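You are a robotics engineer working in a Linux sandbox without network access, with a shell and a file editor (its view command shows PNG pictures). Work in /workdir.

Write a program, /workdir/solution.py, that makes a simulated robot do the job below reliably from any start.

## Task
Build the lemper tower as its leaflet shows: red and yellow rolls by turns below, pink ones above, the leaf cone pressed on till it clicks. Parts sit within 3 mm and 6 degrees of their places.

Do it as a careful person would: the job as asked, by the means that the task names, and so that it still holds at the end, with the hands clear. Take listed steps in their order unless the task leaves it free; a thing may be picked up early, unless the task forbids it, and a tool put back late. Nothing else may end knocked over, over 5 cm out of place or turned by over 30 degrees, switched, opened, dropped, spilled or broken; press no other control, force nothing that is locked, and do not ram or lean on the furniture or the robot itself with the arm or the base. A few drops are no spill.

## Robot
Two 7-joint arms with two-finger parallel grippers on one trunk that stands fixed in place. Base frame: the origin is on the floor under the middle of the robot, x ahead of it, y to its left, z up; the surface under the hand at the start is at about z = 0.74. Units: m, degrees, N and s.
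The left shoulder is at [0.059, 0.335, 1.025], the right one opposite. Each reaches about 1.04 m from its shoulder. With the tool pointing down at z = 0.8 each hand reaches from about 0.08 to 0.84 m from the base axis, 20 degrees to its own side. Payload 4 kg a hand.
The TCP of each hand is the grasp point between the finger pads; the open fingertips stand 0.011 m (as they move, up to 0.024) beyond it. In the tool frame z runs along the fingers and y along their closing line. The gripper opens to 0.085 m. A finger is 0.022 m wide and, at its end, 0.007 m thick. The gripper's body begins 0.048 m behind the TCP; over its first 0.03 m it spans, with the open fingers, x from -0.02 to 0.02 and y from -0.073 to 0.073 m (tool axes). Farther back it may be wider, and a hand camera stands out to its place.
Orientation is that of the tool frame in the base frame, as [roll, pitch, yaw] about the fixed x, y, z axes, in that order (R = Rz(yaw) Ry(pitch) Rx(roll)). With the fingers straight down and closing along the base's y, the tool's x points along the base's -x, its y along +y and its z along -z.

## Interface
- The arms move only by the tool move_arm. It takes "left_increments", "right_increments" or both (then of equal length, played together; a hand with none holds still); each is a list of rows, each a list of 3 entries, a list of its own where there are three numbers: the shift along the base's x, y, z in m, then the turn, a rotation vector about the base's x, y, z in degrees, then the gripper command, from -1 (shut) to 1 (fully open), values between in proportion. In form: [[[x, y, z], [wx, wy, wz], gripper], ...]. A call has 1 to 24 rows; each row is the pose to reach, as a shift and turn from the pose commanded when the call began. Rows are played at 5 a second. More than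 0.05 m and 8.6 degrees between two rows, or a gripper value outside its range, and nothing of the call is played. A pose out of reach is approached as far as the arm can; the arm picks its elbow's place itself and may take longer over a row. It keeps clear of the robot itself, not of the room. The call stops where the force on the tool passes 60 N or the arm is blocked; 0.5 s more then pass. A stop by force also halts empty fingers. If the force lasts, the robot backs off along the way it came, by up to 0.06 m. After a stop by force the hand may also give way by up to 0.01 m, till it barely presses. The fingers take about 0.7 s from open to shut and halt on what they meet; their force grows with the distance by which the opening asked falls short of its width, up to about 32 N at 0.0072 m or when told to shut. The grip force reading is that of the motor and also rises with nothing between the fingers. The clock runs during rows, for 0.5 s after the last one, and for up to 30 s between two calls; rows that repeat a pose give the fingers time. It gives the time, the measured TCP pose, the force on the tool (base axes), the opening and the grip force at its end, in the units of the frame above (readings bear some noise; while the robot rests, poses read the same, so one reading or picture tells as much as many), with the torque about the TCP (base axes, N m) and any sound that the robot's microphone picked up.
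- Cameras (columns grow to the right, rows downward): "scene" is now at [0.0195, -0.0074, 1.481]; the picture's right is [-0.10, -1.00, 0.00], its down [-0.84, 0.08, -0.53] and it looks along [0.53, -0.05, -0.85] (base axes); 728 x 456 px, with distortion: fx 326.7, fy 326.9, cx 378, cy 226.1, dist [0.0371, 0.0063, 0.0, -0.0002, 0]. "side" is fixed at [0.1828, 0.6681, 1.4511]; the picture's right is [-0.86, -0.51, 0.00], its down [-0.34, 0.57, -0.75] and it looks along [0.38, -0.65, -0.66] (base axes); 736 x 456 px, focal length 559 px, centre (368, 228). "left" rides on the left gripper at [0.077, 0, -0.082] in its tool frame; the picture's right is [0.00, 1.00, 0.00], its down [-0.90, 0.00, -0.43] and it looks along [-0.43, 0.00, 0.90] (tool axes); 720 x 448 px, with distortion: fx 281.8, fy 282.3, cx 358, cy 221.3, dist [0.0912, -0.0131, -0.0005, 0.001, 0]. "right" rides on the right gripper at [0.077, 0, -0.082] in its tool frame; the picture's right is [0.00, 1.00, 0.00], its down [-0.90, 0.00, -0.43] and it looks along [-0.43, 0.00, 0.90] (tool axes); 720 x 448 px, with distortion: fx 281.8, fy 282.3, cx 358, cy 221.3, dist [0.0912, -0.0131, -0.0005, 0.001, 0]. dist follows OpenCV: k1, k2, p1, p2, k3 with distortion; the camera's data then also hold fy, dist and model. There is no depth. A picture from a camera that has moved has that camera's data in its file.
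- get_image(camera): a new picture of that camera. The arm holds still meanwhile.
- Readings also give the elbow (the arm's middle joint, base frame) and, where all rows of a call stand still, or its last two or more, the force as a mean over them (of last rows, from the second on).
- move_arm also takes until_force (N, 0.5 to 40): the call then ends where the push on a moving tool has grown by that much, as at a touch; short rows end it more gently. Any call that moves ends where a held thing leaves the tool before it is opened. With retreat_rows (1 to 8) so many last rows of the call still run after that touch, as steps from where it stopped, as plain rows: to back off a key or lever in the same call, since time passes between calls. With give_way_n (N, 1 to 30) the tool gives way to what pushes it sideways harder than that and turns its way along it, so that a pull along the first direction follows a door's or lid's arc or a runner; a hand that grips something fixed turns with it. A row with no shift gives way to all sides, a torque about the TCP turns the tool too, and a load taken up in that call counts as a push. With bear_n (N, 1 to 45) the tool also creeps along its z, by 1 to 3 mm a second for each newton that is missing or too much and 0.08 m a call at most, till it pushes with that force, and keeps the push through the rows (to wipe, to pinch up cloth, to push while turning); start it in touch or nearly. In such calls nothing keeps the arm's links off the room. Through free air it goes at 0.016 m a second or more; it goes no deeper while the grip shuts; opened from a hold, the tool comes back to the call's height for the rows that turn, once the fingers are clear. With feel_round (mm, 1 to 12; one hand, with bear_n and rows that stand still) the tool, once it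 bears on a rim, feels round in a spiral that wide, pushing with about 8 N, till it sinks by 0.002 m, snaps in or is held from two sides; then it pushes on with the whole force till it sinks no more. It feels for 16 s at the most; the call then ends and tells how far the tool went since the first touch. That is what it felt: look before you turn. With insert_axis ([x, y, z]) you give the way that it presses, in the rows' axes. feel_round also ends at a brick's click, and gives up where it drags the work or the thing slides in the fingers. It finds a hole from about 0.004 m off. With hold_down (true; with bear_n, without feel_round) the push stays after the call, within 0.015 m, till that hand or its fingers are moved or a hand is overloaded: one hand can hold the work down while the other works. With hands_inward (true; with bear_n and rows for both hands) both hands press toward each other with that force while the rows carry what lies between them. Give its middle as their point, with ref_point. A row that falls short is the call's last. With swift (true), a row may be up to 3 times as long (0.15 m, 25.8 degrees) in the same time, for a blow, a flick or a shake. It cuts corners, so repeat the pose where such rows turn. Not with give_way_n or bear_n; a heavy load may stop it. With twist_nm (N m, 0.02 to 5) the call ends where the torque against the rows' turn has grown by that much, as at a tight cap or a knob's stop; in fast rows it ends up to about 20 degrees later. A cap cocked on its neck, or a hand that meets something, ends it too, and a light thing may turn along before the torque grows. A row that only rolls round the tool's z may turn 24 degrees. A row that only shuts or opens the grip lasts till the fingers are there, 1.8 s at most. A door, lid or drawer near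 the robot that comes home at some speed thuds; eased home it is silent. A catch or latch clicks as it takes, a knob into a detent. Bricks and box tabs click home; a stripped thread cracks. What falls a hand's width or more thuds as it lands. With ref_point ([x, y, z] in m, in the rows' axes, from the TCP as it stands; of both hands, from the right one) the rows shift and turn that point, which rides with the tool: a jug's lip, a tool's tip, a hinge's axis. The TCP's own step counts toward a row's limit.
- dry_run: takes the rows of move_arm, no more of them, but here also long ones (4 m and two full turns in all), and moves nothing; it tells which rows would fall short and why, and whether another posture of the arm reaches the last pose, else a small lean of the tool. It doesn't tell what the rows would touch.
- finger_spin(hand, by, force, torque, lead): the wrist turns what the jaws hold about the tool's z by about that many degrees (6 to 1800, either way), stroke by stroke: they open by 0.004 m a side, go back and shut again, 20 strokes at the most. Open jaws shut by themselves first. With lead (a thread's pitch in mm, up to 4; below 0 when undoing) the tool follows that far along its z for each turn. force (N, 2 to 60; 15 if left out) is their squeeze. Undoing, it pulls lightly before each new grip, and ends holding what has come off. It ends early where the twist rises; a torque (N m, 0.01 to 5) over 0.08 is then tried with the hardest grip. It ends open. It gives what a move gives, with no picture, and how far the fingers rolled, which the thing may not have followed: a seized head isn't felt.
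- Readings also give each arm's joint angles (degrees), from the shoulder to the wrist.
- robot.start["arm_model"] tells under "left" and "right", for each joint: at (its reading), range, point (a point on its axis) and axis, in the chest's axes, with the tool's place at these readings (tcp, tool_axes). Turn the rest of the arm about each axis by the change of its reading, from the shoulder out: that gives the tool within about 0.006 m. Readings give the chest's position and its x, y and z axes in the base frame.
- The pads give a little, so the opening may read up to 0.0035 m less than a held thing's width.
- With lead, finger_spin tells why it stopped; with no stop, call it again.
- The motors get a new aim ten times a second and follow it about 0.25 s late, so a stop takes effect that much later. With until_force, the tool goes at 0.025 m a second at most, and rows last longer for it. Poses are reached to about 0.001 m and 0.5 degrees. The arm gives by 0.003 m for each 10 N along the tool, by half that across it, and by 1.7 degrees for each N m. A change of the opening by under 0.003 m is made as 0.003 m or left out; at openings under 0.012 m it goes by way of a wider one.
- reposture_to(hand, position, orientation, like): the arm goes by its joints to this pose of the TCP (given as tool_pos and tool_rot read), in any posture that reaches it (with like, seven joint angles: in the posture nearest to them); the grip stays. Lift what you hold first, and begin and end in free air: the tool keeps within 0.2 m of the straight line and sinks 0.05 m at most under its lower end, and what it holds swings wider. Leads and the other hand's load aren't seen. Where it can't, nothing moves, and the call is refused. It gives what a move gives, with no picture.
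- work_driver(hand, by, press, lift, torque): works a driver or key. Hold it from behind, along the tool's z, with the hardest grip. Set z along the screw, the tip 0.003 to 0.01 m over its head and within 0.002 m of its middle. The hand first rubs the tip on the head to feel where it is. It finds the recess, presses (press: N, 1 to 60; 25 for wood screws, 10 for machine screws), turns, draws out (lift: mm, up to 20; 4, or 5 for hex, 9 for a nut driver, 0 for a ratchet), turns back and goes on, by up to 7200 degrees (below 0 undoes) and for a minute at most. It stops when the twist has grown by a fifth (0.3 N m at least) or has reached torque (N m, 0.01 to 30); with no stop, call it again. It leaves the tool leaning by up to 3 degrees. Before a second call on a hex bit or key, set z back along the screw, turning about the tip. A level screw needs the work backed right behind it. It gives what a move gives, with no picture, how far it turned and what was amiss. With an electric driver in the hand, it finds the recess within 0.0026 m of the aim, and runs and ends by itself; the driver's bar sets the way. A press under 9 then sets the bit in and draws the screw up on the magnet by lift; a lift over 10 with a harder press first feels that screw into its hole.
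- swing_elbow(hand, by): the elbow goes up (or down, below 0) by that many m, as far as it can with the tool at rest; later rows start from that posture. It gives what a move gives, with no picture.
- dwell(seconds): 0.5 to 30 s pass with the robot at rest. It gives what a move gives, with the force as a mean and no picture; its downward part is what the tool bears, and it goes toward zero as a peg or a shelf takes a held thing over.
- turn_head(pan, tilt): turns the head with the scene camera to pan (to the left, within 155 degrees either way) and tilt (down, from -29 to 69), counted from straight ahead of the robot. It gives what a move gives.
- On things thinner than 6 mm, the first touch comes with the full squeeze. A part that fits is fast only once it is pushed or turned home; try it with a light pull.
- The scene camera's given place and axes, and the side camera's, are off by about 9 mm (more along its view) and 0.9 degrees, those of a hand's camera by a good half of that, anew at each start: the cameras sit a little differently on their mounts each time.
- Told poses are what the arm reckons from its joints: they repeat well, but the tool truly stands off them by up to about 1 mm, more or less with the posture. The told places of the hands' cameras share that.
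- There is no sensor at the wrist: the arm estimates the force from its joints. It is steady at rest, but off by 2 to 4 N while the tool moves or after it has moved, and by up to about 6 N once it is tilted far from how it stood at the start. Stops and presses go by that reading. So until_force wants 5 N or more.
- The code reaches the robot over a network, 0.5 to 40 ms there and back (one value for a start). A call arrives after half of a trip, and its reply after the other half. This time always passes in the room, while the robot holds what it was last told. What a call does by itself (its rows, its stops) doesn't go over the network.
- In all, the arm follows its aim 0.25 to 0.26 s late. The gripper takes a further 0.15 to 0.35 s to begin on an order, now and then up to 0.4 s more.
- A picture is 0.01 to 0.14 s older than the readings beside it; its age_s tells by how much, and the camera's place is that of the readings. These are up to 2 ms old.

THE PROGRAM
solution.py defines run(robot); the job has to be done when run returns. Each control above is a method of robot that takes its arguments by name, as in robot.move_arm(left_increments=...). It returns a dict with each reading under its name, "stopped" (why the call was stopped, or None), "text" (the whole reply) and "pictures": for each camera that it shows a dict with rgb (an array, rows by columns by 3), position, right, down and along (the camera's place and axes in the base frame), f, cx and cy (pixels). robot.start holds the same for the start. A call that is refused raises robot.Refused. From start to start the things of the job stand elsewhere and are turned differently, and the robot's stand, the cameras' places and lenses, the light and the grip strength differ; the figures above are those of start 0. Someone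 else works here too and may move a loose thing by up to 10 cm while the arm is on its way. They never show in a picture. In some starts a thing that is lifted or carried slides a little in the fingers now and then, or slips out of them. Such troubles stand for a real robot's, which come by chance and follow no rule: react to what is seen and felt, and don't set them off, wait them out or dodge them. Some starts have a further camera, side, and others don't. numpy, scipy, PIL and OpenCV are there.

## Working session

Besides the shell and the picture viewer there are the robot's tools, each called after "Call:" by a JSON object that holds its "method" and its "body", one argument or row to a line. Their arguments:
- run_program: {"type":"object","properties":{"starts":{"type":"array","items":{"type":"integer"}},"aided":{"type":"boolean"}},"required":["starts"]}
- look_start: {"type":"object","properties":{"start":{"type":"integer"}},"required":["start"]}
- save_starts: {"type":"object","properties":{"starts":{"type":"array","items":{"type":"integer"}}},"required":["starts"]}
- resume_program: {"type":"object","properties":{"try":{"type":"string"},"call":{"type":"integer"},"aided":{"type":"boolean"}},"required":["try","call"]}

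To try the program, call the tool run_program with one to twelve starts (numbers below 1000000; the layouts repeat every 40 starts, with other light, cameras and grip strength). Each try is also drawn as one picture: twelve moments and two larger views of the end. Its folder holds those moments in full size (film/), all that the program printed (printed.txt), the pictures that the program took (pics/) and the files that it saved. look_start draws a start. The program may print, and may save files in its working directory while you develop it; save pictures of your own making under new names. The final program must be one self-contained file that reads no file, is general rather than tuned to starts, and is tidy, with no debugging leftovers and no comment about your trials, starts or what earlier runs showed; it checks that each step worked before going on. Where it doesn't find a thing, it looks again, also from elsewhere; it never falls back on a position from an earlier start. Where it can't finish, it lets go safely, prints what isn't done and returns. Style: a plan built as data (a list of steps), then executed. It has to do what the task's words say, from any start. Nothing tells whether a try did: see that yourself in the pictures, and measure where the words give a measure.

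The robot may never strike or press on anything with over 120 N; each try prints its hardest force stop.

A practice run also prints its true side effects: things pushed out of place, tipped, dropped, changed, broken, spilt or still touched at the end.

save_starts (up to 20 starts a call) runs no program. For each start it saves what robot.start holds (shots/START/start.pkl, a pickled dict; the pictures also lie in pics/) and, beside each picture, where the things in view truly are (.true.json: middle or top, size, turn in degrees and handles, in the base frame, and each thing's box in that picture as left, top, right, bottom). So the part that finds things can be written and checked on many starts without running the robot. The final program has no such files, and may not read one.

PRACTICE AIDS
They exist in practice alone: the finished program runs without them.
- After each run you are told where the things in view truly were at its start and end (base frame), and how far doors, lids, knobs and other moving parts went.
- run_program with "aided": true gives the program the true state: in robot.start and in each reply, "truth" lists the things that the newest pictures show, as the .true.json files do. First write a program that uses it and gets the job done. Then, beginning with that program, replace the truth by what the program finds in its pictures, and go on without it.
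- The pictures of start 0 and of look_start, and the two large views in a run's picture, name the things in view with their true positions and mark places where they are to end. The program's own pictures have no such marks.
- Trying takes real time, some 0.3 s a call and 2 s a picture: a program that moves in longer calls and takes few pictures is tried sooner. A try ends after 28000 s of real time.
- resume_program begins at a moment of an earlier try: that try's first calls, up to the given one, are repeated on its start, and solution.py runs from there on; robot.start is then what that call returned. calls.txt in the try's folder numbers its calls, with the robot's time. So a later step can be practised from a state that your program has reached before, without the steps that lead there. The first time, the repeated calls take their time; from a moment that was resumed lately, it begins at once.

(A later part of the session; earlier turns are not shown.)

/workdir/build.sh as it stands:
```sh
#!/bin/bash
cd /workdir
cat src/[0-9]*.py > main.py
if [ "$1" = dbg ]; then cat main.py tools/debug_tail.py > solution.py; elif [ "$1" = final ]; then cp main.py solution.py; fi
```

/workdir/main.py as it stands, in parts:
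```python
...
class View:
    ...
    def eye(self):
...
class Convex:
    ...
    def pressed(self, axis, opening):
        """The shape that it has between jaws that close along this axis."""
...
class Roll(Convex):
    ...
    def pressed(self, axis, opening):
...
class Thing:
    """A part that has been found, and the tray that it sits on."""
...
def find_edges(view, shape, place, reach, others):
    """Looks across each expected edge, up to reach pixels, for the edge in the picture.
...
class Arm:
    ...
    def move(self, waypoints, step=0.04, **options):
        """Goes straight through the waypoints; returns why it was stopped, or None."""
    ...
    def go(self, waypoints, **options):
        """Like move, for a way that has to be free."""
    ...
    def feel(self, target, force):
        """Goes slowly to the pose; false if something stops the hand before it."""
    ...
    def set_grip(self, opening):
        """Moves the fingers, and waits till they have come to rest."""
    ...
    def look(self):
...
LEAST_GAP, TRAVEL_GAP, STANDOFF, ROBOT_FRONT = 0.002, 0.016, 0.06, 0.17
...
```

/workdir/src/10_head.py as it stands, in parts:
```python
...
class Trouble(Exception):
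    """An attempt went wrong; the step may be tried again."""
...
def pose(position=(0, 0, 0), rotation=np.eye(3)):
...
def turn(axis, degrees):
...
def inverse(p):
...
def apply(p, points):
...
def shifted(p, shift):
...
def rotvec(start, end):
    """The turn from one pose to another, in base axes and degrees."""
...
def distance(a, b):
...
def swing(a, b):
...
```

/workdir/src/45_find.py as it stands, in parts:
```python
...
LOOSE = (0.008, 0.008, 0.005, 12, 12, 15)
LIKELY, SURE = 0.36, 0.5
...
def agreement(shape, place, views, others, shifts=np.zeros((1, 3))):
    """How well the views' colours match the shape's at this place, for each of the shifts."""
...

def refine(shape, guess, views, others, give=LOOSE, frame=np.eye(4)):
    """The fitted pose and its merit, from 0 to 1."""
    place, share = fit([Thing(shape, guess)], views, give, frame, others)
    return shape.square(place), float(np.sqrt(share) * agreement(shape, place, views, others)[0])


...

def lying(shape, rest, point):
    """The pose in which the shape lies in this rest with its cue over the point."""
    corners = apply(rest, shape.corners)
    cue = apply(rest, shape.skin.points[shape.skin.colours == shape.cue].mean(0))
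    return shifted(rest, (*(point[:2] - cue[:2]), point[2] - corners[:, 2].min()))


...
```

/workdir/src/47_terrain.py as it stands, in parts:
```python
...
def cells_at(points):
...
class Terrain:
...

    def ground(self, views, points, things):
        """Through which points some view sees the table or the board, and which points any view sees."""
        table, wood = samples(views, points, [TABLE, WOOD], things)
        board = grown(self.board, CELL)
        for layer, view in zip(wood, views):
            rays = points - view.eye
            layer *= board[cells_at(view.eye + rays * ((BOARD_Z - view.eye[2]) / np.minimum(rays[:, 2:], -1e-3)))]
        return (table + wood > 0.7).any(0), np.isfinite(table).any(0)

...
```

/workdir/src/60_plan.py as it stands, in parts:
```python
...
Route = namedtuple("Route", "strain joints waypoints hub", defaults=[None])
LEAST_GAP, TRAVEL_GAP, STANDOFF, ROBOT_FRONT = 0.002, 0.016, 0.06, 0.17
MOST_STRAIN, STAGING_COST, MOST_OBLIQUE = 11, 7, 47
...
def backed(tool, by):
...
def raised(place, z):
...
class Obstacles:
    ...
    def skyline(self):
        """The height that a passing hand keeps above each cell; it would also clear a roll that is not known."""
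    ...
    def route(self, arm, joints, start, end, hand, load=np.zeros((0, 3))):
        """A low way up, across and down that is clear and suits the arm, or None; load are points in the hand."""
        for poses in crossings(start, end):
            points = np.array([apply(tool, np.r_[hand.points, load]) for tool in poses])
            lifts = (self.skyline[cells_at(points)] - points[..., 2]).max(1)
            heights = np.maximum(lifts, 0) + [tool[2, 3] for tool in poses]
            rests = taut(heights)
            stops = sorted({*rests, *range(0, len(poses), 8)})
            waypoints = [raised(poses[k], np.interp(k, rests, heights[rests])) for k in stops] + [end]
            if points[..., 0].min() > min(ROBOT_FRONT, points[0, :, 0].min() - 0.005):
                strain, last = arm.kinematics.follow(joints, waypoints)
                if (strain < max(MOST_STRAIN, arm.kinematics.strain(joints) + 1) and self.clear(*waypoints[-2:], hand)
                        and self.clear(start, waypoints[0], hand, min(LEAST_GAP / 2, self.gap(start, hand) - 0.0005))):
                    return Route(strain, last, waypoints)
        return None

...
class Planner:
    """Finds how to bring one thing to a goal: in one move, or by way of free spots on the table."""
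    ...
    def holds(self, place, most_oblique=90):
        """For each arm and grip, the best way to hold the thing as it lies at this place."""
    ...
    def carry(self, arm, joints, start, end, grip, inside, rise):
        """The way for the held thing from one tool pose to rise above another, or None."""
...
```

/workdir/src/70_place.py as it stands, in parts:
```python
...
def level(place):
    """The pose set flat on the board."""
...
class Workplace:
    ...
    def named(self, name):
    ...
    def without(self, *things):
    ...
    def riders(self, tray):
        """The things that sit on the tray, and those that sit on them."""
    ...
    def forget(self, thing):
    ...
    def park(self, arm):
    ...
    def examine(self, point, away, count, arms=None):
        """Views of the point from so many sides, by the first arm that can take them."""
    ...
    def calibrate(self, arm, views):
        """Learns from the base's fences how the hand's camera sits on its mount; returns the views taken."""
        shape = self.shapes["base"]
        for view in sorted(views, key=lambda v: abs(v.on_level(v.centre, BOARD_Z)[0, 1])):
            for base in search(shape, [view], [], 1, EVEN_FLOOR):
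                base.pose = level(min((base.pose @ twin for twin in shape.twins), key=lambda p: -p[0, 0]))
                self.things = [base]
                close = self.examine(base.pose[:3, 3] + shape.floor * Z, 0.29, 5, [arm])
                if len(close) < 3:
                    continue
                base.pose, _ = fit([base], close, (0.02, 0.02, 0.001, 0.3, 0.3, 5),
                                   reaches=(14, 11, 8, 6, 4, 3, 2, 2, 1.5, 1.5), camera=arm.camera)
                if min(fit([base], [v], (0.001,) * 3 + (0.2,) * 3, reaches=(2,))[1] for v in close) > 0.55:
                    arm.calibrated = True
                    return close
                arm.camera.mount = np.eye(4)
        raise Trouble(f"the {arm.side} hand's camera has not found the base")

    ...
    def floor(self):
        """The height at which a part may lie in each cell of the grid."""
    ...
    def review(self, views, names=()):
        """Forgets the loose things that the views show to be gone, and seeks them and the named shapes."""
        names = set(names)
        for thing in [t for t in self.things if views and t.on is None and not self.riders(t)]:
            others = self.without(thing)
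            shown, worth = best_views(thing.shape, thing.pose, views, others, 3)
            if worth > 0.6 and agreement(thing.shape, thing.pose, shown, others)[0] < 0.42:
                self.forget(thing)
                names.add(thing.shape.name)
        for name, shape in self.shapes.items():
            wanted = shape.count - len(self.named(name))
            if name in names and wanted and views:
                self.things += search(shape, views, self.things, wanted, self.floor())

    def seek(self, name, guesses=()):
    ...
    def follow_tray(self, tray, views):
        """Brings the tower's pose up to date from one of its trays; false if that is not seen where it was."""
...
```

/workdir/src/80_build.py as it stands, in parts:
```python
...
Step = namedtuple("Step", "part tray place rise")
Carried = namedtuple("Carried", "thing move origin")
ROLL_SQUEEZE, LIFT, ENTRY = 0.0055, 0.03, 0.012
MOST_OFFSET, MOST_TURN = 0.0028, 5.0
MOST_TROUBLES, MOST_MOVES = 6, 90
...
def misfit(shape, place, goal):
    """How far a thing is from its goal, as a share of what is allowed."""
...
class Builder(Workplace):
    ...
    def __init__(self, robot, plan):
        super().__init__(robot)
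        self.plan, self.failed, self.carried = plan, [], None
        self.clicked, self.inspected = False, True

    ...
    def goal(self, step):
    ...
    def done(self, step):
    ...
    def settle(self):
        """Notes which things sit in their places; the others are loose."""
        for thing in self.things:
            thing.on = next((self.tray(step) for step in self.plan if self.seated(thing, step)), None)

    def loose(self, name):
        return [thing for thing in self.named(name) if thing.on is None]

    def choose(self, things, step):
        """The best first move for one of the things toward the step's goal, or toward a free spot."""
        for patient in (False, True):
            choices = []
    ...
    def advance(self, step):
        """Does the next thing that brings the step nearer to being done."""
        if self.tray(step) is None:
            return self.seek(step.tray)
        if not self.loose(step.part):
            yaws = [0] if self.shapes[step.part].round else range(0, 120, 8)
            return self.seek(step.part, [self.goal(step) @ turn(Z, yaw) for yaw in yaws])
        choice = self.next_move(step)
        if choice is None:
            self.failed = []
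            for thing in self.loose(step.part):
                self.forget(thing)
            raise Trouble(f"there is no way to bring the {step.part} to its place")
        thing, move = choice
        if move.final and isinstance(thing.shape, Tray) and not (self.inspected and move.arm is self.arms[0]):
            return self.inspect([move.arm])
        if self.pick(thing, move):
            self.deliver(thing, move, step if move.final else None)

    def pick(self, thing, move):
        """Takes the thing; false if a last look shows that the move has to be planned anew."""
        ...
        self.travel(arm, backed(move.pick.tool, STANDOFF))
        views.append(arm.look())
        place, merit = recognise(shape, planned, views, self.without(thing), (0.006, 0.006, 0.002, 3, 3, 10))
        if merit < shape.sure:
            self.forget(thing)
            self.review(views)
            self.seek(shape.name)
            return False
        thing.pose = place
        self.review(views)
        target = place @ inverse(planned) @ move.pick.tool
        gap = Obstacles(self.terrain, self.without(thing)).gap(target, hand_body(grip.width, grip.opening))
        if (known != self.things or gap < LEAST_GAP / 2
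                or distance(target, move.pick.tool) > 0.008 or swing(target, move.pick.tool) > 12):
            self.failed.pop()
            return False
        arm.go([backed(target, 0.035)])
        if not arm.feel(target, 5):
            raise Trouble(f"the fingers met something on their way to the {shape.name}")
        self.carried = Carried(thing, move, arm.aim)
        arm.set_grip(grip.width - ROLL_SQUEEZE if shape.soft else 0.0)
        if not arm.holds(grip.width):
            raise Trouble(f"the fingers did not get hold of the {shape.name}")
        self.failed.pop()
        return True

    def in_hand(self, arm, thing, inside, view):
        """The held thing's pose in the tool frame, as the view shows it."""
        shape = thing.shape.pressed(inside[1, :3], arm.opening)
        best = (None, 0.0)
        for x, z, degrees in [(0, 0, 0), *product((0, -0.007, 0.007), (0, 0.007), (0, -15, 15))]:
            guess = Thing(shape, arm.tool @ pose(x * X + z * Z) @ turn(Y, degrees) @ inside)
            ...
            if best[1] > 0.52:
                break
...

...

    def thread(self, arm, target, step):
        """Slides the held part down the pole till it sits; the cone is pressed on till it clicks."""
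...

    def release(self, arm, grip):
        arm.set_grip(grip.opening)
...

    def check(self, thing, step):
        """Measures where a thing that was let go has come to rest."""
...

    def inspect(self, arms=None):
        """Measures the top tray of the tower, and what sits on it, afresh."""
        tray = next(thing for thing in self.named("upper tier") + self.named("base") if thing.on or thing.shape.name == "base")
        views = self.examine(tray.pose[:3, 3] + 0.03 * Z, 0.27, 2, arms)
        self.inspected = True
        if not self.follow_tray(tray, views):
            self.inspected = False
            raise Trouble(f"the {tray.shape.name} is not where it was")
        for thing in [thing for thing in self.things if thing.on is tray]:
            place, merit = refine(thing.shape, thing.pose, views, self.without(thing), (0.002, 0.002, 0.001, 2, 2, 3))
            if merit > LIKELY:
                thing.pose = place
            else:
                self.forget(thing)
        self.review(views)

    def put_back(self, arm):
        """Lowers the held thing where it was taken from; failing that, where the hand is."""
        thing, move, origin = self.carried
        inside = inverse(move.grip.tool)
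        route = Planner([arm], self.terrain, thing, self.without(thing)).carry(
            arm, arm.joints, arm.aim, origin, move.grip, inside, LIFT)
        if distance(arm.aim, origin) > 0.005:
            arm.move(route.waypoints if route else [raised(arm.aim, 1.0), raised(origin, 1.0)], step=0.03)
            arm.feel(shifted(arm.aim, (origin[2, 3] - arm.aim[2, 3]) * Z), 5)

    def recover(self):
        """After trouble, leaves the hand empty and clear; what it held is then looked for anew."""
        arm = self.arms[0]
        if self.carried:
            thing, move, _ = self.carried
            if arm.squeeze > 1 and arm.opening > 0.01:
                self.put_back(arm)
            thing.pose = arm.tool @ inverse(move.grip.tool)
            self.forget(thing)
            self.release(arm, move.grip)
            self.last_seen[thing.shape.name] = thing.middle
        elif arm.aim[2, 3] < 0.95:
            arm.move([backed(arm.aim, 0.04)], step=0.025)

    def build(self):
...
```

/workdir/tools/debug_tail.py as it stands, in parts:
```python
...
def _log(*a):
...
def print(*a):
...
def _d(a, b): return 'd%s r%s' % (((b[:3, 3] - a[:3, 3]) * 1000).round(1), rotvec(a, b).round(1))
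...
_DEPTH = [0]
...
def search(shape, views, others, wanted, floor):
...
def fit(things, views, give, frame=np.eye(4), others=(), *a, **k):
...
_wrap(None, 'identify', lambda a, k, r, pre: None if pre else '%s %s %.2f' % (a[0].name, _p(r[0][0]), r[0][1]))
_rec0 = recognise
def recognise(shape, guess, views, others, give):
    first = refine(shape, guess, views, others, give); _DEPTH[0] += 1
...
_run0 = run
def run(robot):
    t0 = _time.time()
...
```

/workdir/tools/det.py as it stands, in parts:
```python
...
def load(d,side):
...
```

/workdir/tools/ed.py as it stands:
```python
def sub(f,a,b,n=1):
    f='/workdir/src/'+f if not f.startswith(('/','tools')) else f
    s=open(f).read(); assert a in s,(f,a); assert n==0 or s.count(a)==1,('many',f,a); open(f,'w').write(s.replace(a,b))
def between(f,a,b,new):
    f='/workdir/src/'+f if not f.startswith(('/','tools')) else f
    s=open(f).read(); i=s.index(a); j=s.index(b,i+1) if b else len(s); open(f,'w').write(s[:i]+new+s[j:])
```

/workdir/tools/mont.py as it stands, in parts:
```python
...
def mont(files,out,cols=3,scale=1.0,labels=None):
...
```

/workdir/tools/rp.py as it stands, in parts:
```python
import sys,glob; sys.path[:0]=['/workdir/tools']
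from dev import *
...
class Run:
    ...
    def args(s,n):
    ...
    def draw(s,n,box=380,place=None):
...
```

```bash
cd /workdir && cp -r src src_bak2 && cat > /tmp/e1.py <<'EOF'
import sys; sys.path.insert(0,'/workdir/tools')
from ed import *
sub('45_find.py','''def refine(shape, guess, views, others, give=LOOSE, frame=np.eye(4)):
    """The fitted pose and its merit, from 0 to 1."""
    place, share = fit([Thing(shape, guess)], views, give, frame, others)
''','''def refine(shape, guess, views, others, give=LOOSE):
    """The fitted pose and its merit, from 0 to 1."""
    place, share = fit([Thing(shape, guess)], views, give, others=others)
''')
sub('45_find.py','''def lying(shape, rest, point):''','''def in_hand(shape, inside, view):
    """A held thing's pose in the tool frame, or None. It was last at inside, but may have slid or swung."""
    shape, fits = shape.pressed(inside[1, :3], view.opening), []
    for x, z, degrees in product((0, -0.007, 0.007, -0.014, 0.014), (0, 0.007, 0.014, 0.021), (0, -15, 15)):
        guess = Thing(shape, view.tool @ pose(x * X + z * Z) @ turn(Y, degrees) @ inside)
        place, share = fit([guess], [view], (0.005, 0.001, 0.004, 0.7, 8, 1.5), view.tool, reaches=(10, 7, 5, 3, 2, 1.5))
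        merit = share * agreement(shape, place, [view], [])[0] ** 0.5 * (0.85 if fits else 1)
        fits.append((merit, share, inverse(view.tool) @ place))
        if fits[0][1] > 0.6:
            break
    _, share, place = max(fits, key=lambda f: f[0])
    return place if share > 0.35 else None


def lying(shape, rest, point):''')
sub('47_terrain.py','''    def ground(self, views, points, things):''','''    def rested(self, shape, place):
        """The pose, lifted where it would sink into the table or the board."""
        corners = apply(place, shape.corners)
        support = ndimage.minimum_filter(self.support, 5)[cells_at(corners)]
        return shifted(place, max(0, (support - corners[:, 2]).max() - 0.0005) * Z)

    def ground(self, views, points, things):''')
sub('70_place.py','''                self.things += search(shape, views, self.things, wanted, self.floor())
''','''                self.things += [Thing(shape, self.terrain.rested(shape, thing.pose))
                                for thing in search(shape, views, self.things, wanted, self.floor())]
''')
sub('60_plan.py','''LEAST_GAP, TRAVEL_GAP, STANDOFF, ROBOT_FRONT = 0.002, 0.016, 0.06, 0.17''','''LEAST_GAP, TRAVEL_GAP, SAG, STANDOFF, ROBOT_FRONT = 0.002, 0.016, 0.015, 0.06, 0.17''')
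sub('60_plan.py','''            lifts = (self.skyline[cells_at(points)] - points[..., 2]).max(1)
''','''            points[:, len(hand.points):, 2] -= SAG
            lifts = (self.skyline[cells_at(points)] - points[..., 2]).max(1)
''')
sub('80_build.py','''Carried = namedtuple("Carried", "thing move origin")
''','''Load = namedtuple("Load", "thing move origin inside")
''')
sub('80_build.py','''self.plan, self.failed, self.carried = plan, [], None''','''self.plan, self.failed, self.load = plan, [], None''')
sub('80_build.py','''        if self.pick(thing, move):
            self.deliver(thing, move, step if move.final else None)
''','''        if self.pick(thing, move):
            self.deliver(step if move.final else None)
''')
sub('80_build.py','''        thing.pose = place
        self.review(views)
        target = place @ inverse(planned) @ move.pick.tool
''','''        thing.pose = self.terrain.rested(shape, place)
        self.review(views)
        target = thing.pose @ inverse(planned) @ move.pick.tool
''')
sub('80_build.py','''self.carried = Carried(thing, move, arm.aim)''','''self.load = Load(thing, move, arm.aim, inverse(grip.tool))''')
between('80_build.py','    def in_hand(self','    def thread(self','''    def watch(self, step=None):
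        """Sees how the load sits in the fingers, and where the step's tray stands; returns how far it has slid."""
        arm, (thing, move, _, before) = self.arms[0], self.load
        if not arm.holds(move.grip.width):
            raise Trouble(f"the {thing.shape.name} has slipped out of the fingers")
        view = arm.look()
        inside = in_hand(thing.shape, before, view)
        if inside is None:
            raise Trouble(f"the {thing.shape.name} is not seen in the hand")
        self.load, thing.pose = self.load._replace(inside=inside), arm.tool @ inside
        if step and not isinstance(thing.shape, Tray) and not self.follow_tray(self.tray(step), [view]):
            self.inspected = self.trusted = False
            raise Trouble(f"the {step.tray} is not where it was")
        return distance(before, inside)

    def way_to(self, end, rise):
        """The loaded hand's waypoints to rise above a pose of the tool, or None."""
        arm, (thing, move, _, inside) = self.arms[0], self.load
        planner = Planner([arm], self.terrain, thing, self.without(thing))
        route = planner.carry(arm, arm.joints, arm.aim, end, move.grip, inside, rise)
        return route and route.waypoints

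    def line_up(self, step):
        """Brings the load above its place, on the step's tray or on a free spot; returns the tool's goal."""
        arm, (thing, move, _, _) = self.arms[0], self.load
        rise = step.rise if step else LIFT
        put = inverse(self.tray(step).pose) @ move.put.place if step else move.put.place

        def target():
            return (self.tray(step).pose @ put if step else put) @ inverse(self.load.inside)

        for _ in range(4):
            waypoints = self.way_to(target(), rise)
            if not waypoints:
                raise Trouble(f"there is no way to carry the {thing.shape.name} as it is held")
            for leg in (waypoints[:-1], waypoints[-1:]):
                arm.go(leg, step=0.03)
                self.watch(step)
                entry = shifted(target(), rise * Z)
                if distance(entry, waypoints[-1]) > 0.005 or swing(entry, waypoints[-1]) > 6:
                    break
            else:
                arm.go([entry])
                return target()
        raise Trouble(f"the {thing.shape.name} does not stay still in the fingers")

    def deliver(self, step):
        """Takes the load to the step's place, or without a step to its move's free spot."""
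        arm, thing = self.arms[0], self.load.thing
        arm.go([shifted(arm.aim, LIFT * Z)], step=0.015)
        if self.watch() > MOST_SLIDE:
            raise Trouble(f"the {thing.shape.name} has slid in the fingers")
        target = self.line_up(step)
        if step and not thing.shape.soft:
            self.thread(arm, target, step)
        elif not arm.feel(shifted(target, (0.0005 if step else -0.002) * Z), 5) and distance(arm.tool, target) > 0.007:
            raise Trouble(f"the {thing.shape.name} met something on its way down")
        self.release()
        self.inspected = False
        self.check(thing, step)

''')
between('80_build.py','    def release(self','    def check(self','''    def release(self):
        """Lets the load go and draws the fingers back."""
        arm, (thing, move, _, inside) = self.arms[0], self.load
        thing.pose, self.load = arm.tool @ inside, None
        arm.set_grip(move.grip.opening)
        arm.move([backed(arm.aim, STANDOFF)], step=0.025)

''')
sub('80_build.py','''        thing.pose = place
        if merit < shape.sure:
''','''        thing.pose = self.terrain.rested(shape, place)
        if merit < shape.sure:
''')
between('80_build.py','    def inspect(self','def run(robot)','''    def inspect(self, arms=None):
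        """Measures the top tray of the tower, and the rolls on it, afresh."""
        tray = next((tier for tier in self.named("upper tier") if tier.on), self.named("base")[0])
        views = self.examine(tray.pose[:3, 3] + 0.03 * Z, 0.27, 2, arms)
        self.trusted = True
        if not self.follow_tray(tray, views):
            self.forget(tray)
            raise Trouble(f"the {tray.shape.name} is not where it was")
        for roll in [thing for thing in self.things if thing.on is tray and thing.shape.soft]:
            roll.pose, merit = refine(roll.shape, roll.pose, views, self.without(roll), (0.002, 0.002, 0.001, 2, 2, 3))
            if merit < LIKELY:
                self.forget(roll)
        self.review(views)
        self.inspected = True

    def put_back(self):
        """Lowers the load onto the place that it was taken from."""
        arm, origin = self.arms[0], self.load.origin
        if np.linalg.norm(arm.aim[:2, 3] - origin[:2, 3]) > 0.005 or swing(arm.aim, origin) > 5:
            arm.move(self.way_to(origin, LIFT) or [raised(arm.aim, 1.0), raised(origin, 1.0)], step=0.03)
        if arm.squeeze > 1:
            arm.feel(shifted(arm.aim, (origin[2, 3] - arm.aim[2, 3]) * Z), 5)

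    def recover(self):
        """After trouble, leaves the hand empty and clear; what it held is then looked for anew."""
        arm = self.arms[0]
        if self.load:
            thing = self.load.thing
            if arm.squeeze > 1 and arm.opening > 0.01:
                self.put_back()
            self.release()
            self.forget(thing)
        elif arm.aim[2, 3] < 0.95:
            arm.move([backed(arm.aim, 0.04)], step=0.025)

    def build(self):
        troubles, step = 0, None
        for _ in range(MOST_MOVES):
            self.settle()
            previous, step = step, next((step for step in self.plan if not self.done(step)), None)
            troubles *= step is previous
            if troubles >= MOST_TROUBLES or step is None and self.inspected:
                break
            try:
                self.advance(step) if step and self.trusted else self.inspect()
            except (Trouble, self.arms[0].robot.Refused) as trouble:
                print(f"Trouble: {trouble}.")
                troubles += 1
                self.recover()
        try:
            self.park(self.arms[0])
        except Trouble as trouble:
            print(f"Trouble: {trouble}.")
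        undone = [f"{step.part} on the {step.tray}" for step in self.plan if not self.done(step)]
        print(f"Not done: {', '.join(undone)}." if undone else "The tower is built.")


''')
sub('80_build.py','self.clicked, self.inspected = False, True','self.clicked, self.inspected, self.trusted = False, True, True')
sub('80_build.py','ROLL_SQUEEZE, LIFT, ENTRY = 0.0055, 0.03, 0.012','ROLL_SQUEEZE, LIFT, ENTRY, MOST_SLIDE = 0.0055, 0.03, 0.012, 0.008')
sub('tools/debug_tail.py','''_rec0 = recognise
''','''_inh0 = in_hand
def in_hand(shape, inside, view):
    s = shape.pressed(inside[1, :3], view.opening)
    fit([Thing(s, view.tool @ inside)], [view], (0.005, 0.001, 0.004, 0.7, 8, 1.5), view.tool, reaches=(10, 7, 5, 3, 2, 1.5))
    _DEPTH[0] += 1; r = _inh0(shape, inside, view); _DEPTH[0] -= 1
    if r is None: _log('in_hand NONE')
    elif distance(r, inside) > 0.003 or swing(r, inside) > 4:
        p = fit([Thing(s, view.tool @ r)], [view], (0.005, 0.001, 0.004, 0.7, 8, 1.5), view.tool, reaches=(2, 1.5))
        _log('in_hand SLID', shape.name, _d(inside, r), 'share %.2f' % p[1])
    return r
_rec0 = recognise
''')
EOF
python3 /tmp/e1.py && ./build.sh dbg && cat > /tmp/t1.py <<'EOF'
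import sys,time; sys.path.insert(0,'/workdir/tools')
from rp import *
R=Run('011_start0')
for n in (13,22,29,32,36):
    (th,vs,_,_,_),_=R.args(n); v=vs[0]; ins=inverse(v.tool)@th[0].pose
    t=time.time(); r=in_hand(th[0].shape,ins,v); print(n,time.time()-t,(r[:3,3]-ins[:3,3])*1000,rotvec(ins,r), fit([Thing(th[0].shape,v.tool@r)],[v],(0.005, 0.001, 0.004, 0.7, 8, 1.5),v.tool,reaches=(2,))[1])
    if n==13: mont([draw(v,th[0].shape,v.tool@r,box=380)],'/workdir/view/a.png',2)
EOF
python3 /tmp/t1.py
```

```text
13 0.8592824935913086 [-15.4429   0.1654  11.7437] [  0.0481 -14.0197   0.1298] 0.8541481470070493
22 0.015732288360595703 [0.6499 0.2239 0.4921] [ 0.0959 -0.4669  0.2491] 0.8334958760335714
29 0.02106785774230957 [ 0.396  -0.0755  0.9272] [-0.1332 -0.1063  0.2943] 0.8484372192248686
32 0.0158846378326416 [-1.0418 -0.0897  0.0438] [0.0018 4.4025 0.0442] 0.6035008558140761
36 0.015105724334716797 [-1.5116  0.5564  0.341 ] [-0.0476 -2.9948 -0.6101] 0.8202279401171617
```

View /workdir/view/a.png

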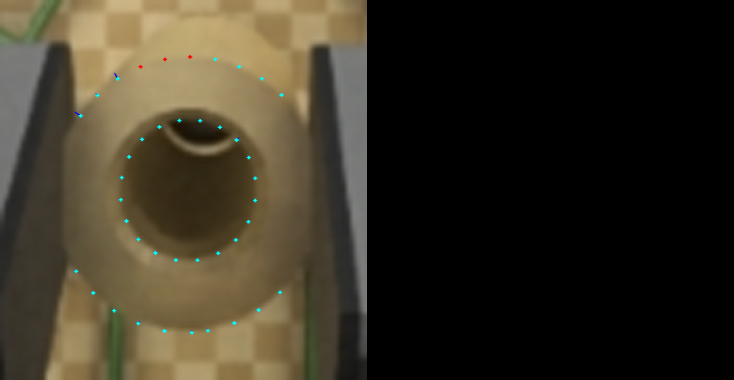

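```bash
cd /workdir && cat > /tmp/t2.py <<'EOF'
import sys,time; sys.path.insert(0,'/workdir/tools')
from rp import *
R=Run('011_start0')
(th,vs,_,_,_),_=R.args(13); view=vs[0]; inside=inverse(view.tool)@th[0].pose; shape=th[0].shape
out=[]
for x, z, degrees in product((0, -0.007, 0.007, -0.014, 0.014), (0, 0.007, 0.014, 0.021), (0, -15, 15)):
    guess = Thing(shape, view.tool @ pose(x * X + z * Z) @ turn(Y, degrees) @ inside)
    place, share = fit([guess], [view], (0.005, 0.001, 0.004, 0.7, 8, 1.5), view.tool, reaches=(10, 7, 5, 3, 2, 1.5))
    r=inverse(view.tool)@place; n=len(find_edges(view,shape,place,2,())[0])
    out.append((round(share,2),n,round(agreement(shape,place,[view],[])[0],2),x,z,degrees,((r[:3,3]-inside[:3,3])*1000).round(1),rotvec(inside,r).round(1)))
for o in sorted(out,key=lambda o:-o[0])[:12]: print(*o)
EOF
python3 /tmp/t2.py
```

```text
0.85 40 0.8 -0.007 0.014 -15 [-15.4   0.2  11.7] [  0.  -14.    0.1]
0.81 48 0.8 -0.007 0.014 0 [-7.7  0.3 15. ] [0.  2.3 0.1]
0.55 45 0.84 -0.014 0.021 -15 [-22.    0.1  18.6] [  0.  -17.8   0. ]
0.53 59 0.8 0 0.007 15 [ 8.5 -0.   7. ] [ 0.  17.6  0. ]
0.52 61 0.84 -0.007 0.014 15 [ 2.9  0.2 15.5] [ 0.  19.5  0. ]
0.48 51 0.86 -0.014 0.021 0 [-12.    0.1  21.4] [0.  2.9 0.1]
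0.47 68 0.68 0.007 0 15 [13.6 -0.8  0.7] [-0.1 13.7 -0.2]
0.45 45 0.73 0 0.007 -15 [-7.3  0.4  3.4] [  0.1 -16.6   0.3]
0.45 52 0.52 0.014 0.014 0 [15.2  0.5 12.5] [0.1 0.4 0.3]
0.44 69 0.54 0.007 0.021 15 [15.4  1.3 21.5] [ 0.1 17.4  0.1]
0.44 71 0.46 0.014 0.007 15 [21.4  1.1  7.7] [-0.  16.1 -0. ]
0.43 45 0.74 0 0.007 0 [ 0.2 -0.   6.2] [ 0. -1.  0.]
```

```bash
cd /workdir && cat > /tmp/e2.py <<'EOF'
import sys; sys.path.insert(0,'/workdir/tools')
from ed import *
sub('45_find.py','''** 0.5 * (0.85 if fits else 1)''','''** 0.5 * (0.9 if fits else 1) * (0.85 if degrees else 1)''')
sub('70_place.py','''base.pose = level(min((base.pose @ twin for twin in shape.twins), key=lambda p: -p[0, 0]))''','''base.pose = level(base.pose)''')
sub('80_build.py','''        """Notes which things sit in their places; the others are loose."""
''','''        """Notes which things sit in their places; the others are loose."""
        def worth(place):
            return place[0, 0] / 2 + sum(
                thing.shape.name == step.part and misfit(thing.shape, thing.pose, place @ step.place) < 1
                for step, thing in product(self.plan, self.things) if step.tray == "base")

        for base in self.named("base"):
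            if not self.riders(base) and not self.load:
                base.pose = max((level(base.pose) @ twin for twin in base.shape.twins), key=worth)
''')
sub('80_build.py','''        self.review(views)
        target = thing.pose''','''        self.review(views)
        self.settle()
        target = thing.pose''')
sub('80_build.py','''        if (known != self.things or gap < LEAST_GAP / 2''','''        if (thing.on or known != self.things or gap < LEAST_GAP / 2''')
sub('80_build.py','''            if not self.riders(base) and not self.load:''','''            if not self.riders(base):''')
EOF
python3 /tmp/e2.py && ./build.sh dbg && python3 -c "import solution"
```

```text
(no output)
```

Call:
{"method": "run_program", "body": {
  "starts": [0,2,3,22]
}}

```text
start 0: the program ran to its end; ended at 939 s after 451 calls; force stops 0; side effects: none; picture: runs/012_start0/film.png
truly, at the start (base frame, m): tower base middle [0.472, -0.09, 0.816], turned -92.0 degrees; bamboo spacer middle [0.39, -0.504, 0.778], turned 103.0 degrees; upper tier middle [0.517, -0.326, 0.773], turned 83.0 degrees; red party roll middle [0.395, 0.097, 0.766], turned -89.0 degrees; yellow party roll middle [0.316, 0.194, 0.759], turned -25.0 degrees; red party roll middle [0.502, 0.262, 0.766], turned 44.0 degrees; yellow party roll middle [0.579, 0.323, 0.766], turned 170.0 degrees; red party roll middle [0.563, 0.177, 0.766], turned -96.0 degrees; yellow party roll middle [0.478, 0.095, 0.766], turned -90.0 degrees; pink party roll middle [0.369, 0.274, 0.766], turned 29.0 degrees; pink party roll middle [0.48, 0.179, 0.766], turned -96.0 degrees; pink party roll middle [0.56, 0.092, 0.766], turned -90.0 degrees; leaf cone middle [0.559, -0.486, 0.762],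 turned -28.0 degrees; tower parts board middle [0.472, -0.09, 0.744], turned -92.0 degrees; tower leaflet middle [0.761, 0.063, 0.873], turned -97.0 degrees
truly, at the end (base frame, m): tower base middle [0.472, -0.09, 0.816], turned -92.0 degrees; bamboo spacer middle [0.472, -0.09, 0.79], turned 43.0 degrees; upper tier middle [0.517, -0.326, 0.773], turned 83.0 degrees; red party roll middle [0.511, -0.028, 0.778], turned -32.0 degrees; yellow party roll middle [0.436, -0.024, 0.778], turned 28.0 degrees; red party roll middle [0.508, -0.156, 0.778], turned 28.0 degrees; yellow party roll middle [0.433, -0.154, 0.778], turned -32.0 degrees; red party roll middle [0.398, -0.088, 0.778], turned -92.0 degrees; yellow party roll middle [0.549, -0.091, 0.782], turned -93.0 degrees; pink party roll middle [0.369, 0.274, 0.766], turned 29.0 degrees; pink party roll middle [0.48, 0.179, 0.766], turned -96.0 degrees; pink party roll middle [0.56, 0.092, 0.766], turned -90.0 degrees; leaf cone middle [0.559, -0.486, 0.762], turned -28.0 degrees; sieve disc middle [0.595, -0.635, 0.75], turned -90.0 degrees
[127] Trouble: the base is not where it was.
[136] Trouble: the base is not where it was.
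[265] Trouble: the yellow roll met something on its way down.
[352] Trouble: there is no way to carry the yellow roll as it is held.
[371] Trouble: there is no way to carry the yellow roll as it is held.
[390] Trouble: there is no way to carry the yellow roll as it is held.
[409] Trouble: there is no way to carry the yellow roll as it is held.
[428] Trouble: there is no way to carry the yellow roll as it is held.
[446] Trouble: there is no way to carry the yellow roll as it is held.
[451] Not done: yellow roll on the base, upper tier on the base, pink roll on the upper tier, pink roll on the upper tier, pink roll on the upper tier, cone on the upper tier.
pics 134 real 844s

start 2: the program ran to its end; ended at 404 s after 200 calls; force stops 0; side effects: none; picture: runs/012_start2/film.png
truly, at the start (base frame, m): tower base middle [0.511, -0.064, 0.816], turned -89.0 degrees; bamboo spacer middle [0.4, -0.448, 0.778], turned -129.0 degrees; upper tier middle [0.516, -0.304, 0.773], turned -89.0 degrees; red party roll middle [0.44, 0.121, 0.766], turned -3.0 degrees; yellow party roll middle [0.385, 0.208, 0.766], turned -173.0 degrees; red party roll middle [0.537, 0.336, 0.766], turned -4.0 degrees; yellow party roll middle [0.615, 0.328, 0.766], turned 14.0 degrees; red party roll middle [0.608, 0.201, 0.766], turned -48.0 degrees; yellow party roll middle [0.507, 0.121, 0.766], turned -87.0 degrees; pink party roll middle [0.399, 0.344, 0.766], turned 121.0 degrees; pink party roll middle [0.505, 0.206, 0.766], turned -93.0 degrees; pink party roll middle [0.59, 0.123, 0.766], turned -87.0 degrees; leaf cone middle [0.63, -0.483, 0.762], turned -21.0 degrees; tower leaflet middle [0.817, 0.147, 0.873], turned -103.0 degrees; tower parts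 board middle [0.511, -0.064, 0.744], turned -89.0 degrees
truly, at the end (base frame, m): tower base middle [0.511, -0.064, 0.816], turned -89.0 degrees; bamboo spacer middle [0.4, -0.448, 0.778], turned -129.0 degrees; upper tier middle [0.516, -0.304, 0.773], turned -89.0 degrees; red party roll middle [0.55, -0.128, 0.778], turned 32.0 degrees; yellow party roll middle [0.388, 0.207, 0.766], turned -174.0 degrees; red party roll middle [0.548, 0.002, 0.778], turned 152.0 degrees; yellow party roll middle [0.586, -0.062, 0.778], turned 91.0 degrees; red party roll middle [0.435, -0.066, 0.778], turned 91.0 degrees; yellow party roll middle [0.509, 0.124, 0.766], turned -87.0 degrees; pink party roll middle [0.399, 0.344, 0.766], turned 121.0 degrees; pink party roll middle [0.505, 0.206, 0.766], turned -93.0 degrees; pink party roll middle [0.59, 0.123, 0.766], turned -87.0 degrees; leaf cone middle [0.628, -0.486, 0.762], turned -58.0 degrees
[126] Trouble: there is no way to carry the yellow roll as it is held.
[138] Trouble: there is no way to carry the yellow roll as it is held.
[156] Trouble: there is no way to carry the yellow roll as it is held.
[166] Trouble: there is no way to carry the yellow roll as it is held.
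[184] Trouble: there is no way to carry the yellow roll as it is held.
[194] Trouble: there is no way to carry the yellow roll as it is held.
[200] Not done: yellow roll on the base, yellow roll on the base, spacer on the base, upper tier on the base, pink roll on the upper tier, pink roll on the upper tier, pink rol
pics 60 real 359s

start 3: the program ran to its end; ended at 997 s after 467 calls; force stops 0; side effects: none; picture: runs/012_start3/film.png
truly, at the start (base frame, m): tower base middle [0.477, -0.104, 0.816], turned -176.0 degrees; bamboo spacer middle [0.458, -0.5, 0.778], turned -165.0 degrees; upper tier middle [0.468, -0.34, 0.773], turned -89.0 degrees; red party roll middle [0.332, 0.066, 0.764], turned -87.0 degrees; yellow party roll middle [0.343, 0.172, 0.766], turned -173.0 degrees; red party roll middle [0.409, 0.276, 0.766], turned -79.0 degrees; yellow party roll middle [0.489, 0.323, 0.766], turned 36.0 degrees; red party roll middle [0.572, 0.266, 0.766], turned 83.0 degrees; yellow party roll middle [0.464, 0.085, 0.766], turned -87.0 degrees; pink party roll middle [0.275, 0.29, 0.757], turned -161.0 degrees; pink party roll middle [0.443, 0.165, 0.766], turned 120.0 degrees; pink party roll middle [0.576, 0.1, 0.766], turned 158.0 degrees; leaf cone middle [0.561, -0.518, 0.762], turned -39.0 degrees; tower parts board middle [0.466, -0.1, 0.744], turned -89.0 degrees; tower leaflet middle [0.768, 0.08, 0.873], turned -93.0 degrees
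truly, at the end (base frame, m): tower base middle [0.477, -0.103, 0.816], turned -176.0 degrees; bamboo spacer middle [0.476, -0.103, 0.79], turned -63.0 degrees; upper tier middle [0.476, -0.103, 0.843], turned 119.0 degrees; red party roll middle [0.539, -0.062, 0.778], turned -56.0 degrees; yellow party roll middle [0.415, -0.145, 0.778], turned -56.0 degrees; red party roll middle [0.482, -0.177, 0.778], turned -177.0 degrees; yellow party roll middle [0.472, -0.028, 0.778], turned -176.0 degrees; red party roll middle [0.41, -0.071, 0.778], turned -117.0 degrees; yellow party roll middle [0.544, -0.136, 0.778], turned -117.0 degrees; pink party roll middle [0.275, 0.29, 0.757], turned -161.0 degrees; pink party roll middle [0.443, 0.165, 0.766], turned 120.0 degrees; pink party roll middle [0.577, 0.1, 0.766], turned 158.0 degrees; leaf cone middle [0.561, -0.518, 0.762], turned -39.0 degrees; sieve disc middle [0.595, -0.635, 0.75], turned -90.0 degrees
[54] Trouble: the right arm was stopped: stopped in row 17 (right hand): the held thing left the tool; the commanded pose is now the measured one.
[156] Trouble: the yellow roll does not lie where it was put.
[167] Trouble: the base is not where it was.
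[176] Trouble: the base is not where it was.
[308] Trouble: the upper tier is not where it was.
[317] Trouble: the upper tier is not where it was.
[349] Trouble: the upper tier is not to be seen.
[373] Trouble: the upper tier is not to be seen.
[396] Trouble: the upper tier is not to be seen.
[419] Trouble: the upper tier is not to be seen.
[442] Trouble: the upper tier is not to be seen.
[465] Trouble: the upper tier is not to be seen.
[467] Not done: upper tier on the base, pink roll on the upper tier, pink roll on the upper tier, pink roll on the upper tier, cone on the upper tier.
pics 166 real 846s

start 22: the program ran to its end; ended at 1209 s after 586 calls; force stops 0; side effects: none; picture: runs/012_start22/film.png
truly, at the start (base frame, m): tower base middle [0.63, -0.096, 0.816], turned -91.0 degrees; bamboo spacer middle [0.504, -0.492, 0.778], turned 156.0 degrees; upper tier middle [0.627, -0.336, 0.773], turned -91.0 degrees; red party roll middle [0.549, 0.106, 0.766], turned -4.0 degrees; yellow party roll middle [0.521, 0.243, 0.766], turned 106.0 degrees; red party roll middle [0.611, 0.311, 0.766], turned 169.0 degrees; yellow party roll middle [0.712, 0.31, 0.766], turned 9.0 degrees; red party roll middle [0.716, 0.191, 0.766], turned -102.0 degrees; yellow party roll middle [0.637, 0.106, 0.766], turned -8.0 degrees; pink party roll middle [0.528, 0.328, 0.766], turned -24.0 degrees; pink party roll middle [0.634, 0.174, 0.766], turned -95.0 degrees; pink party roll middle [0.716, 0.088, 0.766], turned -89.0 degrees; leaf cone middle [0.719, -0.508, 0.762], turned 33.0 degrees; tower parts board middle [0.63, -0.096, 0.744], turned -91.0 degrees
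truly, at the end (base frame, m): tower base middle [0.63, -0.096, 0.816], turned -90.0 degrees; bamboo spacer middle [0.63, -0.095, 0.79], turned 126.0 degrees; upper tier middle [0.631, -0.096, 0.843], turned -90.0 degrees; red party roll middle [0.668, -0.03, 0.778], turned 150.0 degrees; yellow party roll middle [0.594, -0.158, 0.778], turned 150.0 degrees; red party roll middle [0.556, -0.096, 0.778], turned -90.0 degrees; yellow party roll middle [0.592, -0.03, 0.778], turned 31.0 degrees; red party roll middle [0.668, -0.16, 0.778], turned 30.0 degrees; yellow party roll middle [0.705, -0.095, 0.778], turned -90.0 degrees; pink party roll middle [0.681, -0.094, 0.843], turned -90.0 degrees; pink party roll middle [0.603, -0.139, 0.843], turned -29.0 degrees; pink party roll middle [0.604, -0.053, 0.843], turned 30.0 degrees; leaf cone middle [0.63, -0.096, 0.905], turned -165.0 degrees
[171] Trouble: the base is not where it was.
[181] Trouble: the base is not where it was.
[237] Trouble: the yellow roll met something on its way down.
[313] Trouble: the base is not where it was.
[473] Trouble: the cone does not lie where it was put.
[481] Trouble: there is no way to carry the cone as it is held.
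[515] Trouble: the cone is not to be seen.
[538] Trouble: the cone is not to be seen.
[561] Trouble: the cone is not to be seen.
[584] Trouble: the cone is not to be seen.
[586] Not done: cone on the upper tier.
pics 189 real 1086s
```

```bash
cd /workdir && cat > tools/lg.sh <<'EOF'
#!/bin/bash
# lg.sh run from to : log lines whose call number lies in the range
awk -v a=$2 -v b=$3 '{n=substr($1,2)+0} n>=a && n<=b' /workdir/runs/$1*/log.txt | grep -v identify | sed -e 's/stopped in row/row/; s/the force on the tool changed by as muc/FORCE/; s/   fit/ fit/; s/  */ /g' | cut -c1-${4:-190}
EOF
chmod +x tools/lg.sh; tools/lg.sh 012_start0 110 150; echo; grep -h SLID runs/012_*/log.txt | cut -c1-150 | head -40
```

```text
[111 p39] move {'until_force': 5} [0.547, -0.0924, 0.8012] F [0.5, -3.3, 0.0] op 0.0336 3.2 
[112 p39] set_grip op 0.0524 squeeze 0.1
[114 p40] fit#45 base 4 v1 d[-0.1 0.1 -0.1] r[-0. -0. 0.1] share 0.71 
[114 p40] fit#46 yellow roll 1 v1 d[ 0.5 0.2 -0.4] r[ 0.7 -0.7 -0.3] share 0.85 
[114 p40] recognise (0.5477 -0.0922 0.7785 t1.0 h87.5) 0.71 0.47 0.62 0.48
[114 p40] check OK yellow roll d[ 0.9 -0.1 0. ] misfit 0.31
[114 p40] choose == yellow roll left cost 1.8 w38 (0.579 0.323 0.781 lean 1 cam 80)->(0.439 -0.025 0.794 lean 0 cam 118) 
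[116 p41] fit#47 yellow roll 1 v1 d[ 0.4 0.2 -0.5] r[0.4 0.8 0.5] share 0.82 
[116 p41] recognise (0.5797 0.3227 0.7655 t0.4 h170.2) 0.74 0.42 0.64 0.44
[118 p41] move {'until_force': 5} [0.58, 0.3225, 0.7811] F [0.0, -2.6, 0.4] op 0.0524 0.1 
[119 p41] set_grip op 0.0336 squeeze 2.8
[121 p42] fit#48 yellow roll 1 v1 d[ 0.7 -0.9 -2. ] r[-0. 0.1 -0.5] share 0.75 
[123 p43] fit#49 yellow roll 1 v1 d[ 0.9 -0.9 -0.4] r[-0.4 -0.2 0.1] share 0.76 
[123 p43] fit#50 base 5 v1 d[-0.6 0.7 -0.1] r[-0. 0. 0.1] share 0.72 
[125 p44] fit#51 yellow roll 1 v1 d[ 0. -0.2 -0.3] r[-0. -0. 0.1] share 0.76 
[125 p44] fit#52 base 5 v1 d[-1.5 -0.8 0.6] r[ 0.1 -0. -0.8] share 0.61 
[127 p45] fit#53 yellow roll 1 v1 d[-0.1 0.6 0.2] r[0.1 0. 0. ] share 0.74 
[127 p45] fit#54 base 5 v1 d[0.8 0. 0. ] r[-0. 0. 0.9] share 0.03 
[127 p45] !! Trouble: the base is not where it was.
[129 p45] move {'until_force': 5} [0.5794, 0.3224, 0.7814] F [0.0, -2.4, 0.7] op 0.0336 2.8 
[130 p45] set_grip op 0.0524 squeeze 0.1
[131 p45] forget yellow roll(0.5805 0.3207 0.7635 t0.3 h170.2)
[136 p47] fit#55 base 5 v2 d[-1.3 0.3 -0.1] r[-0. -0. 0.5] share 0.16 
[136 p47] forget base(0.4714 -0.0898 0.7490 t0.7 h-4.1)
[136 p47] !! Trouble: the base is not where it was.
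[145 p50] search base 3 views -> ['(0.4733 -0.0895 0.7489 t0.0 h58.1)']

[69 p27] in_hand SLID red roll d[-0.6  0.4  3.2] r[ 0.1  0.7 -0.2] share 0.66
[71 p28] in_hand SLID red roll d[-1.  -0.1  4.7] r[-0.   0.5  0.2] share 0.67
[107 p38] in_hand SLID yellow roll d[-0.5  0.2  4.7] r[ 0.  -0.3 -0. ] share 0.68
[182 p61] in_hand SLID yellow roll d[-0.1 -0.2  3.8] r[-0.  -0.4  0.4] share 0.66
[203 p67] in_hand SLID yellow roll d[-0.1 -0.1  3.4] r[-0.   0.1 -0. ] share 0.69
[221 p72] in_hand SLID yellow roll d[0.1 0.1 3. ] r[-0.1 -0.2  0.3] share 0.67
[241 p78] in_hand SLID yellow roll d[-1.2  0.7  4.3] r[ 0.1 -0.9  0.1] share 0.65
[371 p114] in_hand SLID yellow roll d[-1.8 -0.   3.3] r[ 0.  -2.2  0.3] share 0.60
[409 p124] in_hand SLID yellow roll d[-1.1 -0.4  2.8] r[ 0.  -1.7  0.1] share 0.61
[89 p32] in_hand SLID red roll d[-0.6 -0.5  3. ] r[-0.  -0.3 -0.1] share 0.71
[105 p37] in_hand SLID yellow roll d[-0.5 -0.5  3.6] r[ 0.  -0.5 -0.3] share 0.68
[76 p27] in_hand SLID red roll d[-0.4  0.4  3. ] r[-0.  -0.1 -0.3] share 0.71
[132 p42] in_hand SLID yellow roll d[-2.   0.1  4.2] r[ 0.  -2.8  0.2] share 0.58
[165 p52] in_hand SLID yellow roll d[-3.1  0.1  3.8] r[ 0.1 -3.8 -0.1] share 0.63
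[169 p54] in_hand SLID yellow roll d[ 3.4 -0.1 -2.5] r[-0.   4.5 -0.1] share 0.74
[207 p65] in_hand SLID yellow roll d[-0.9  0.5  3.7] r[-0.1 -0.6  0.3] share 0.70
[276 p83] in_hand SLID yellow roll d[-1.7  0.   3.9] r[ 0.1 -3.5 -0.1] share 0.64
[396 p121] in_hand SLID pink roll d[-1.4 -0.2  3.4] r[ 0.  -1.9 -0.1] share 0.64
[412 p126] in_hand SLID pink roll d[-1.4  0.2  3.1] r[ 0.  -0.8 -0. ] share 0.66
[435 p133] in_hand SLID cone d[-4.6  0.3  1.2] r[-0.   8.7  0.1] share 0.56
[165 p54] in_hand SLID yellow roll d[-1.3  0.8  3.2] r[ 0.  -1.7  0.1] share 0.70
[224 p75] in_hand SLID yellow roll d[-1.8  0.7  2.4] r[ 0.  -1.2  0.2] share 0.74
```

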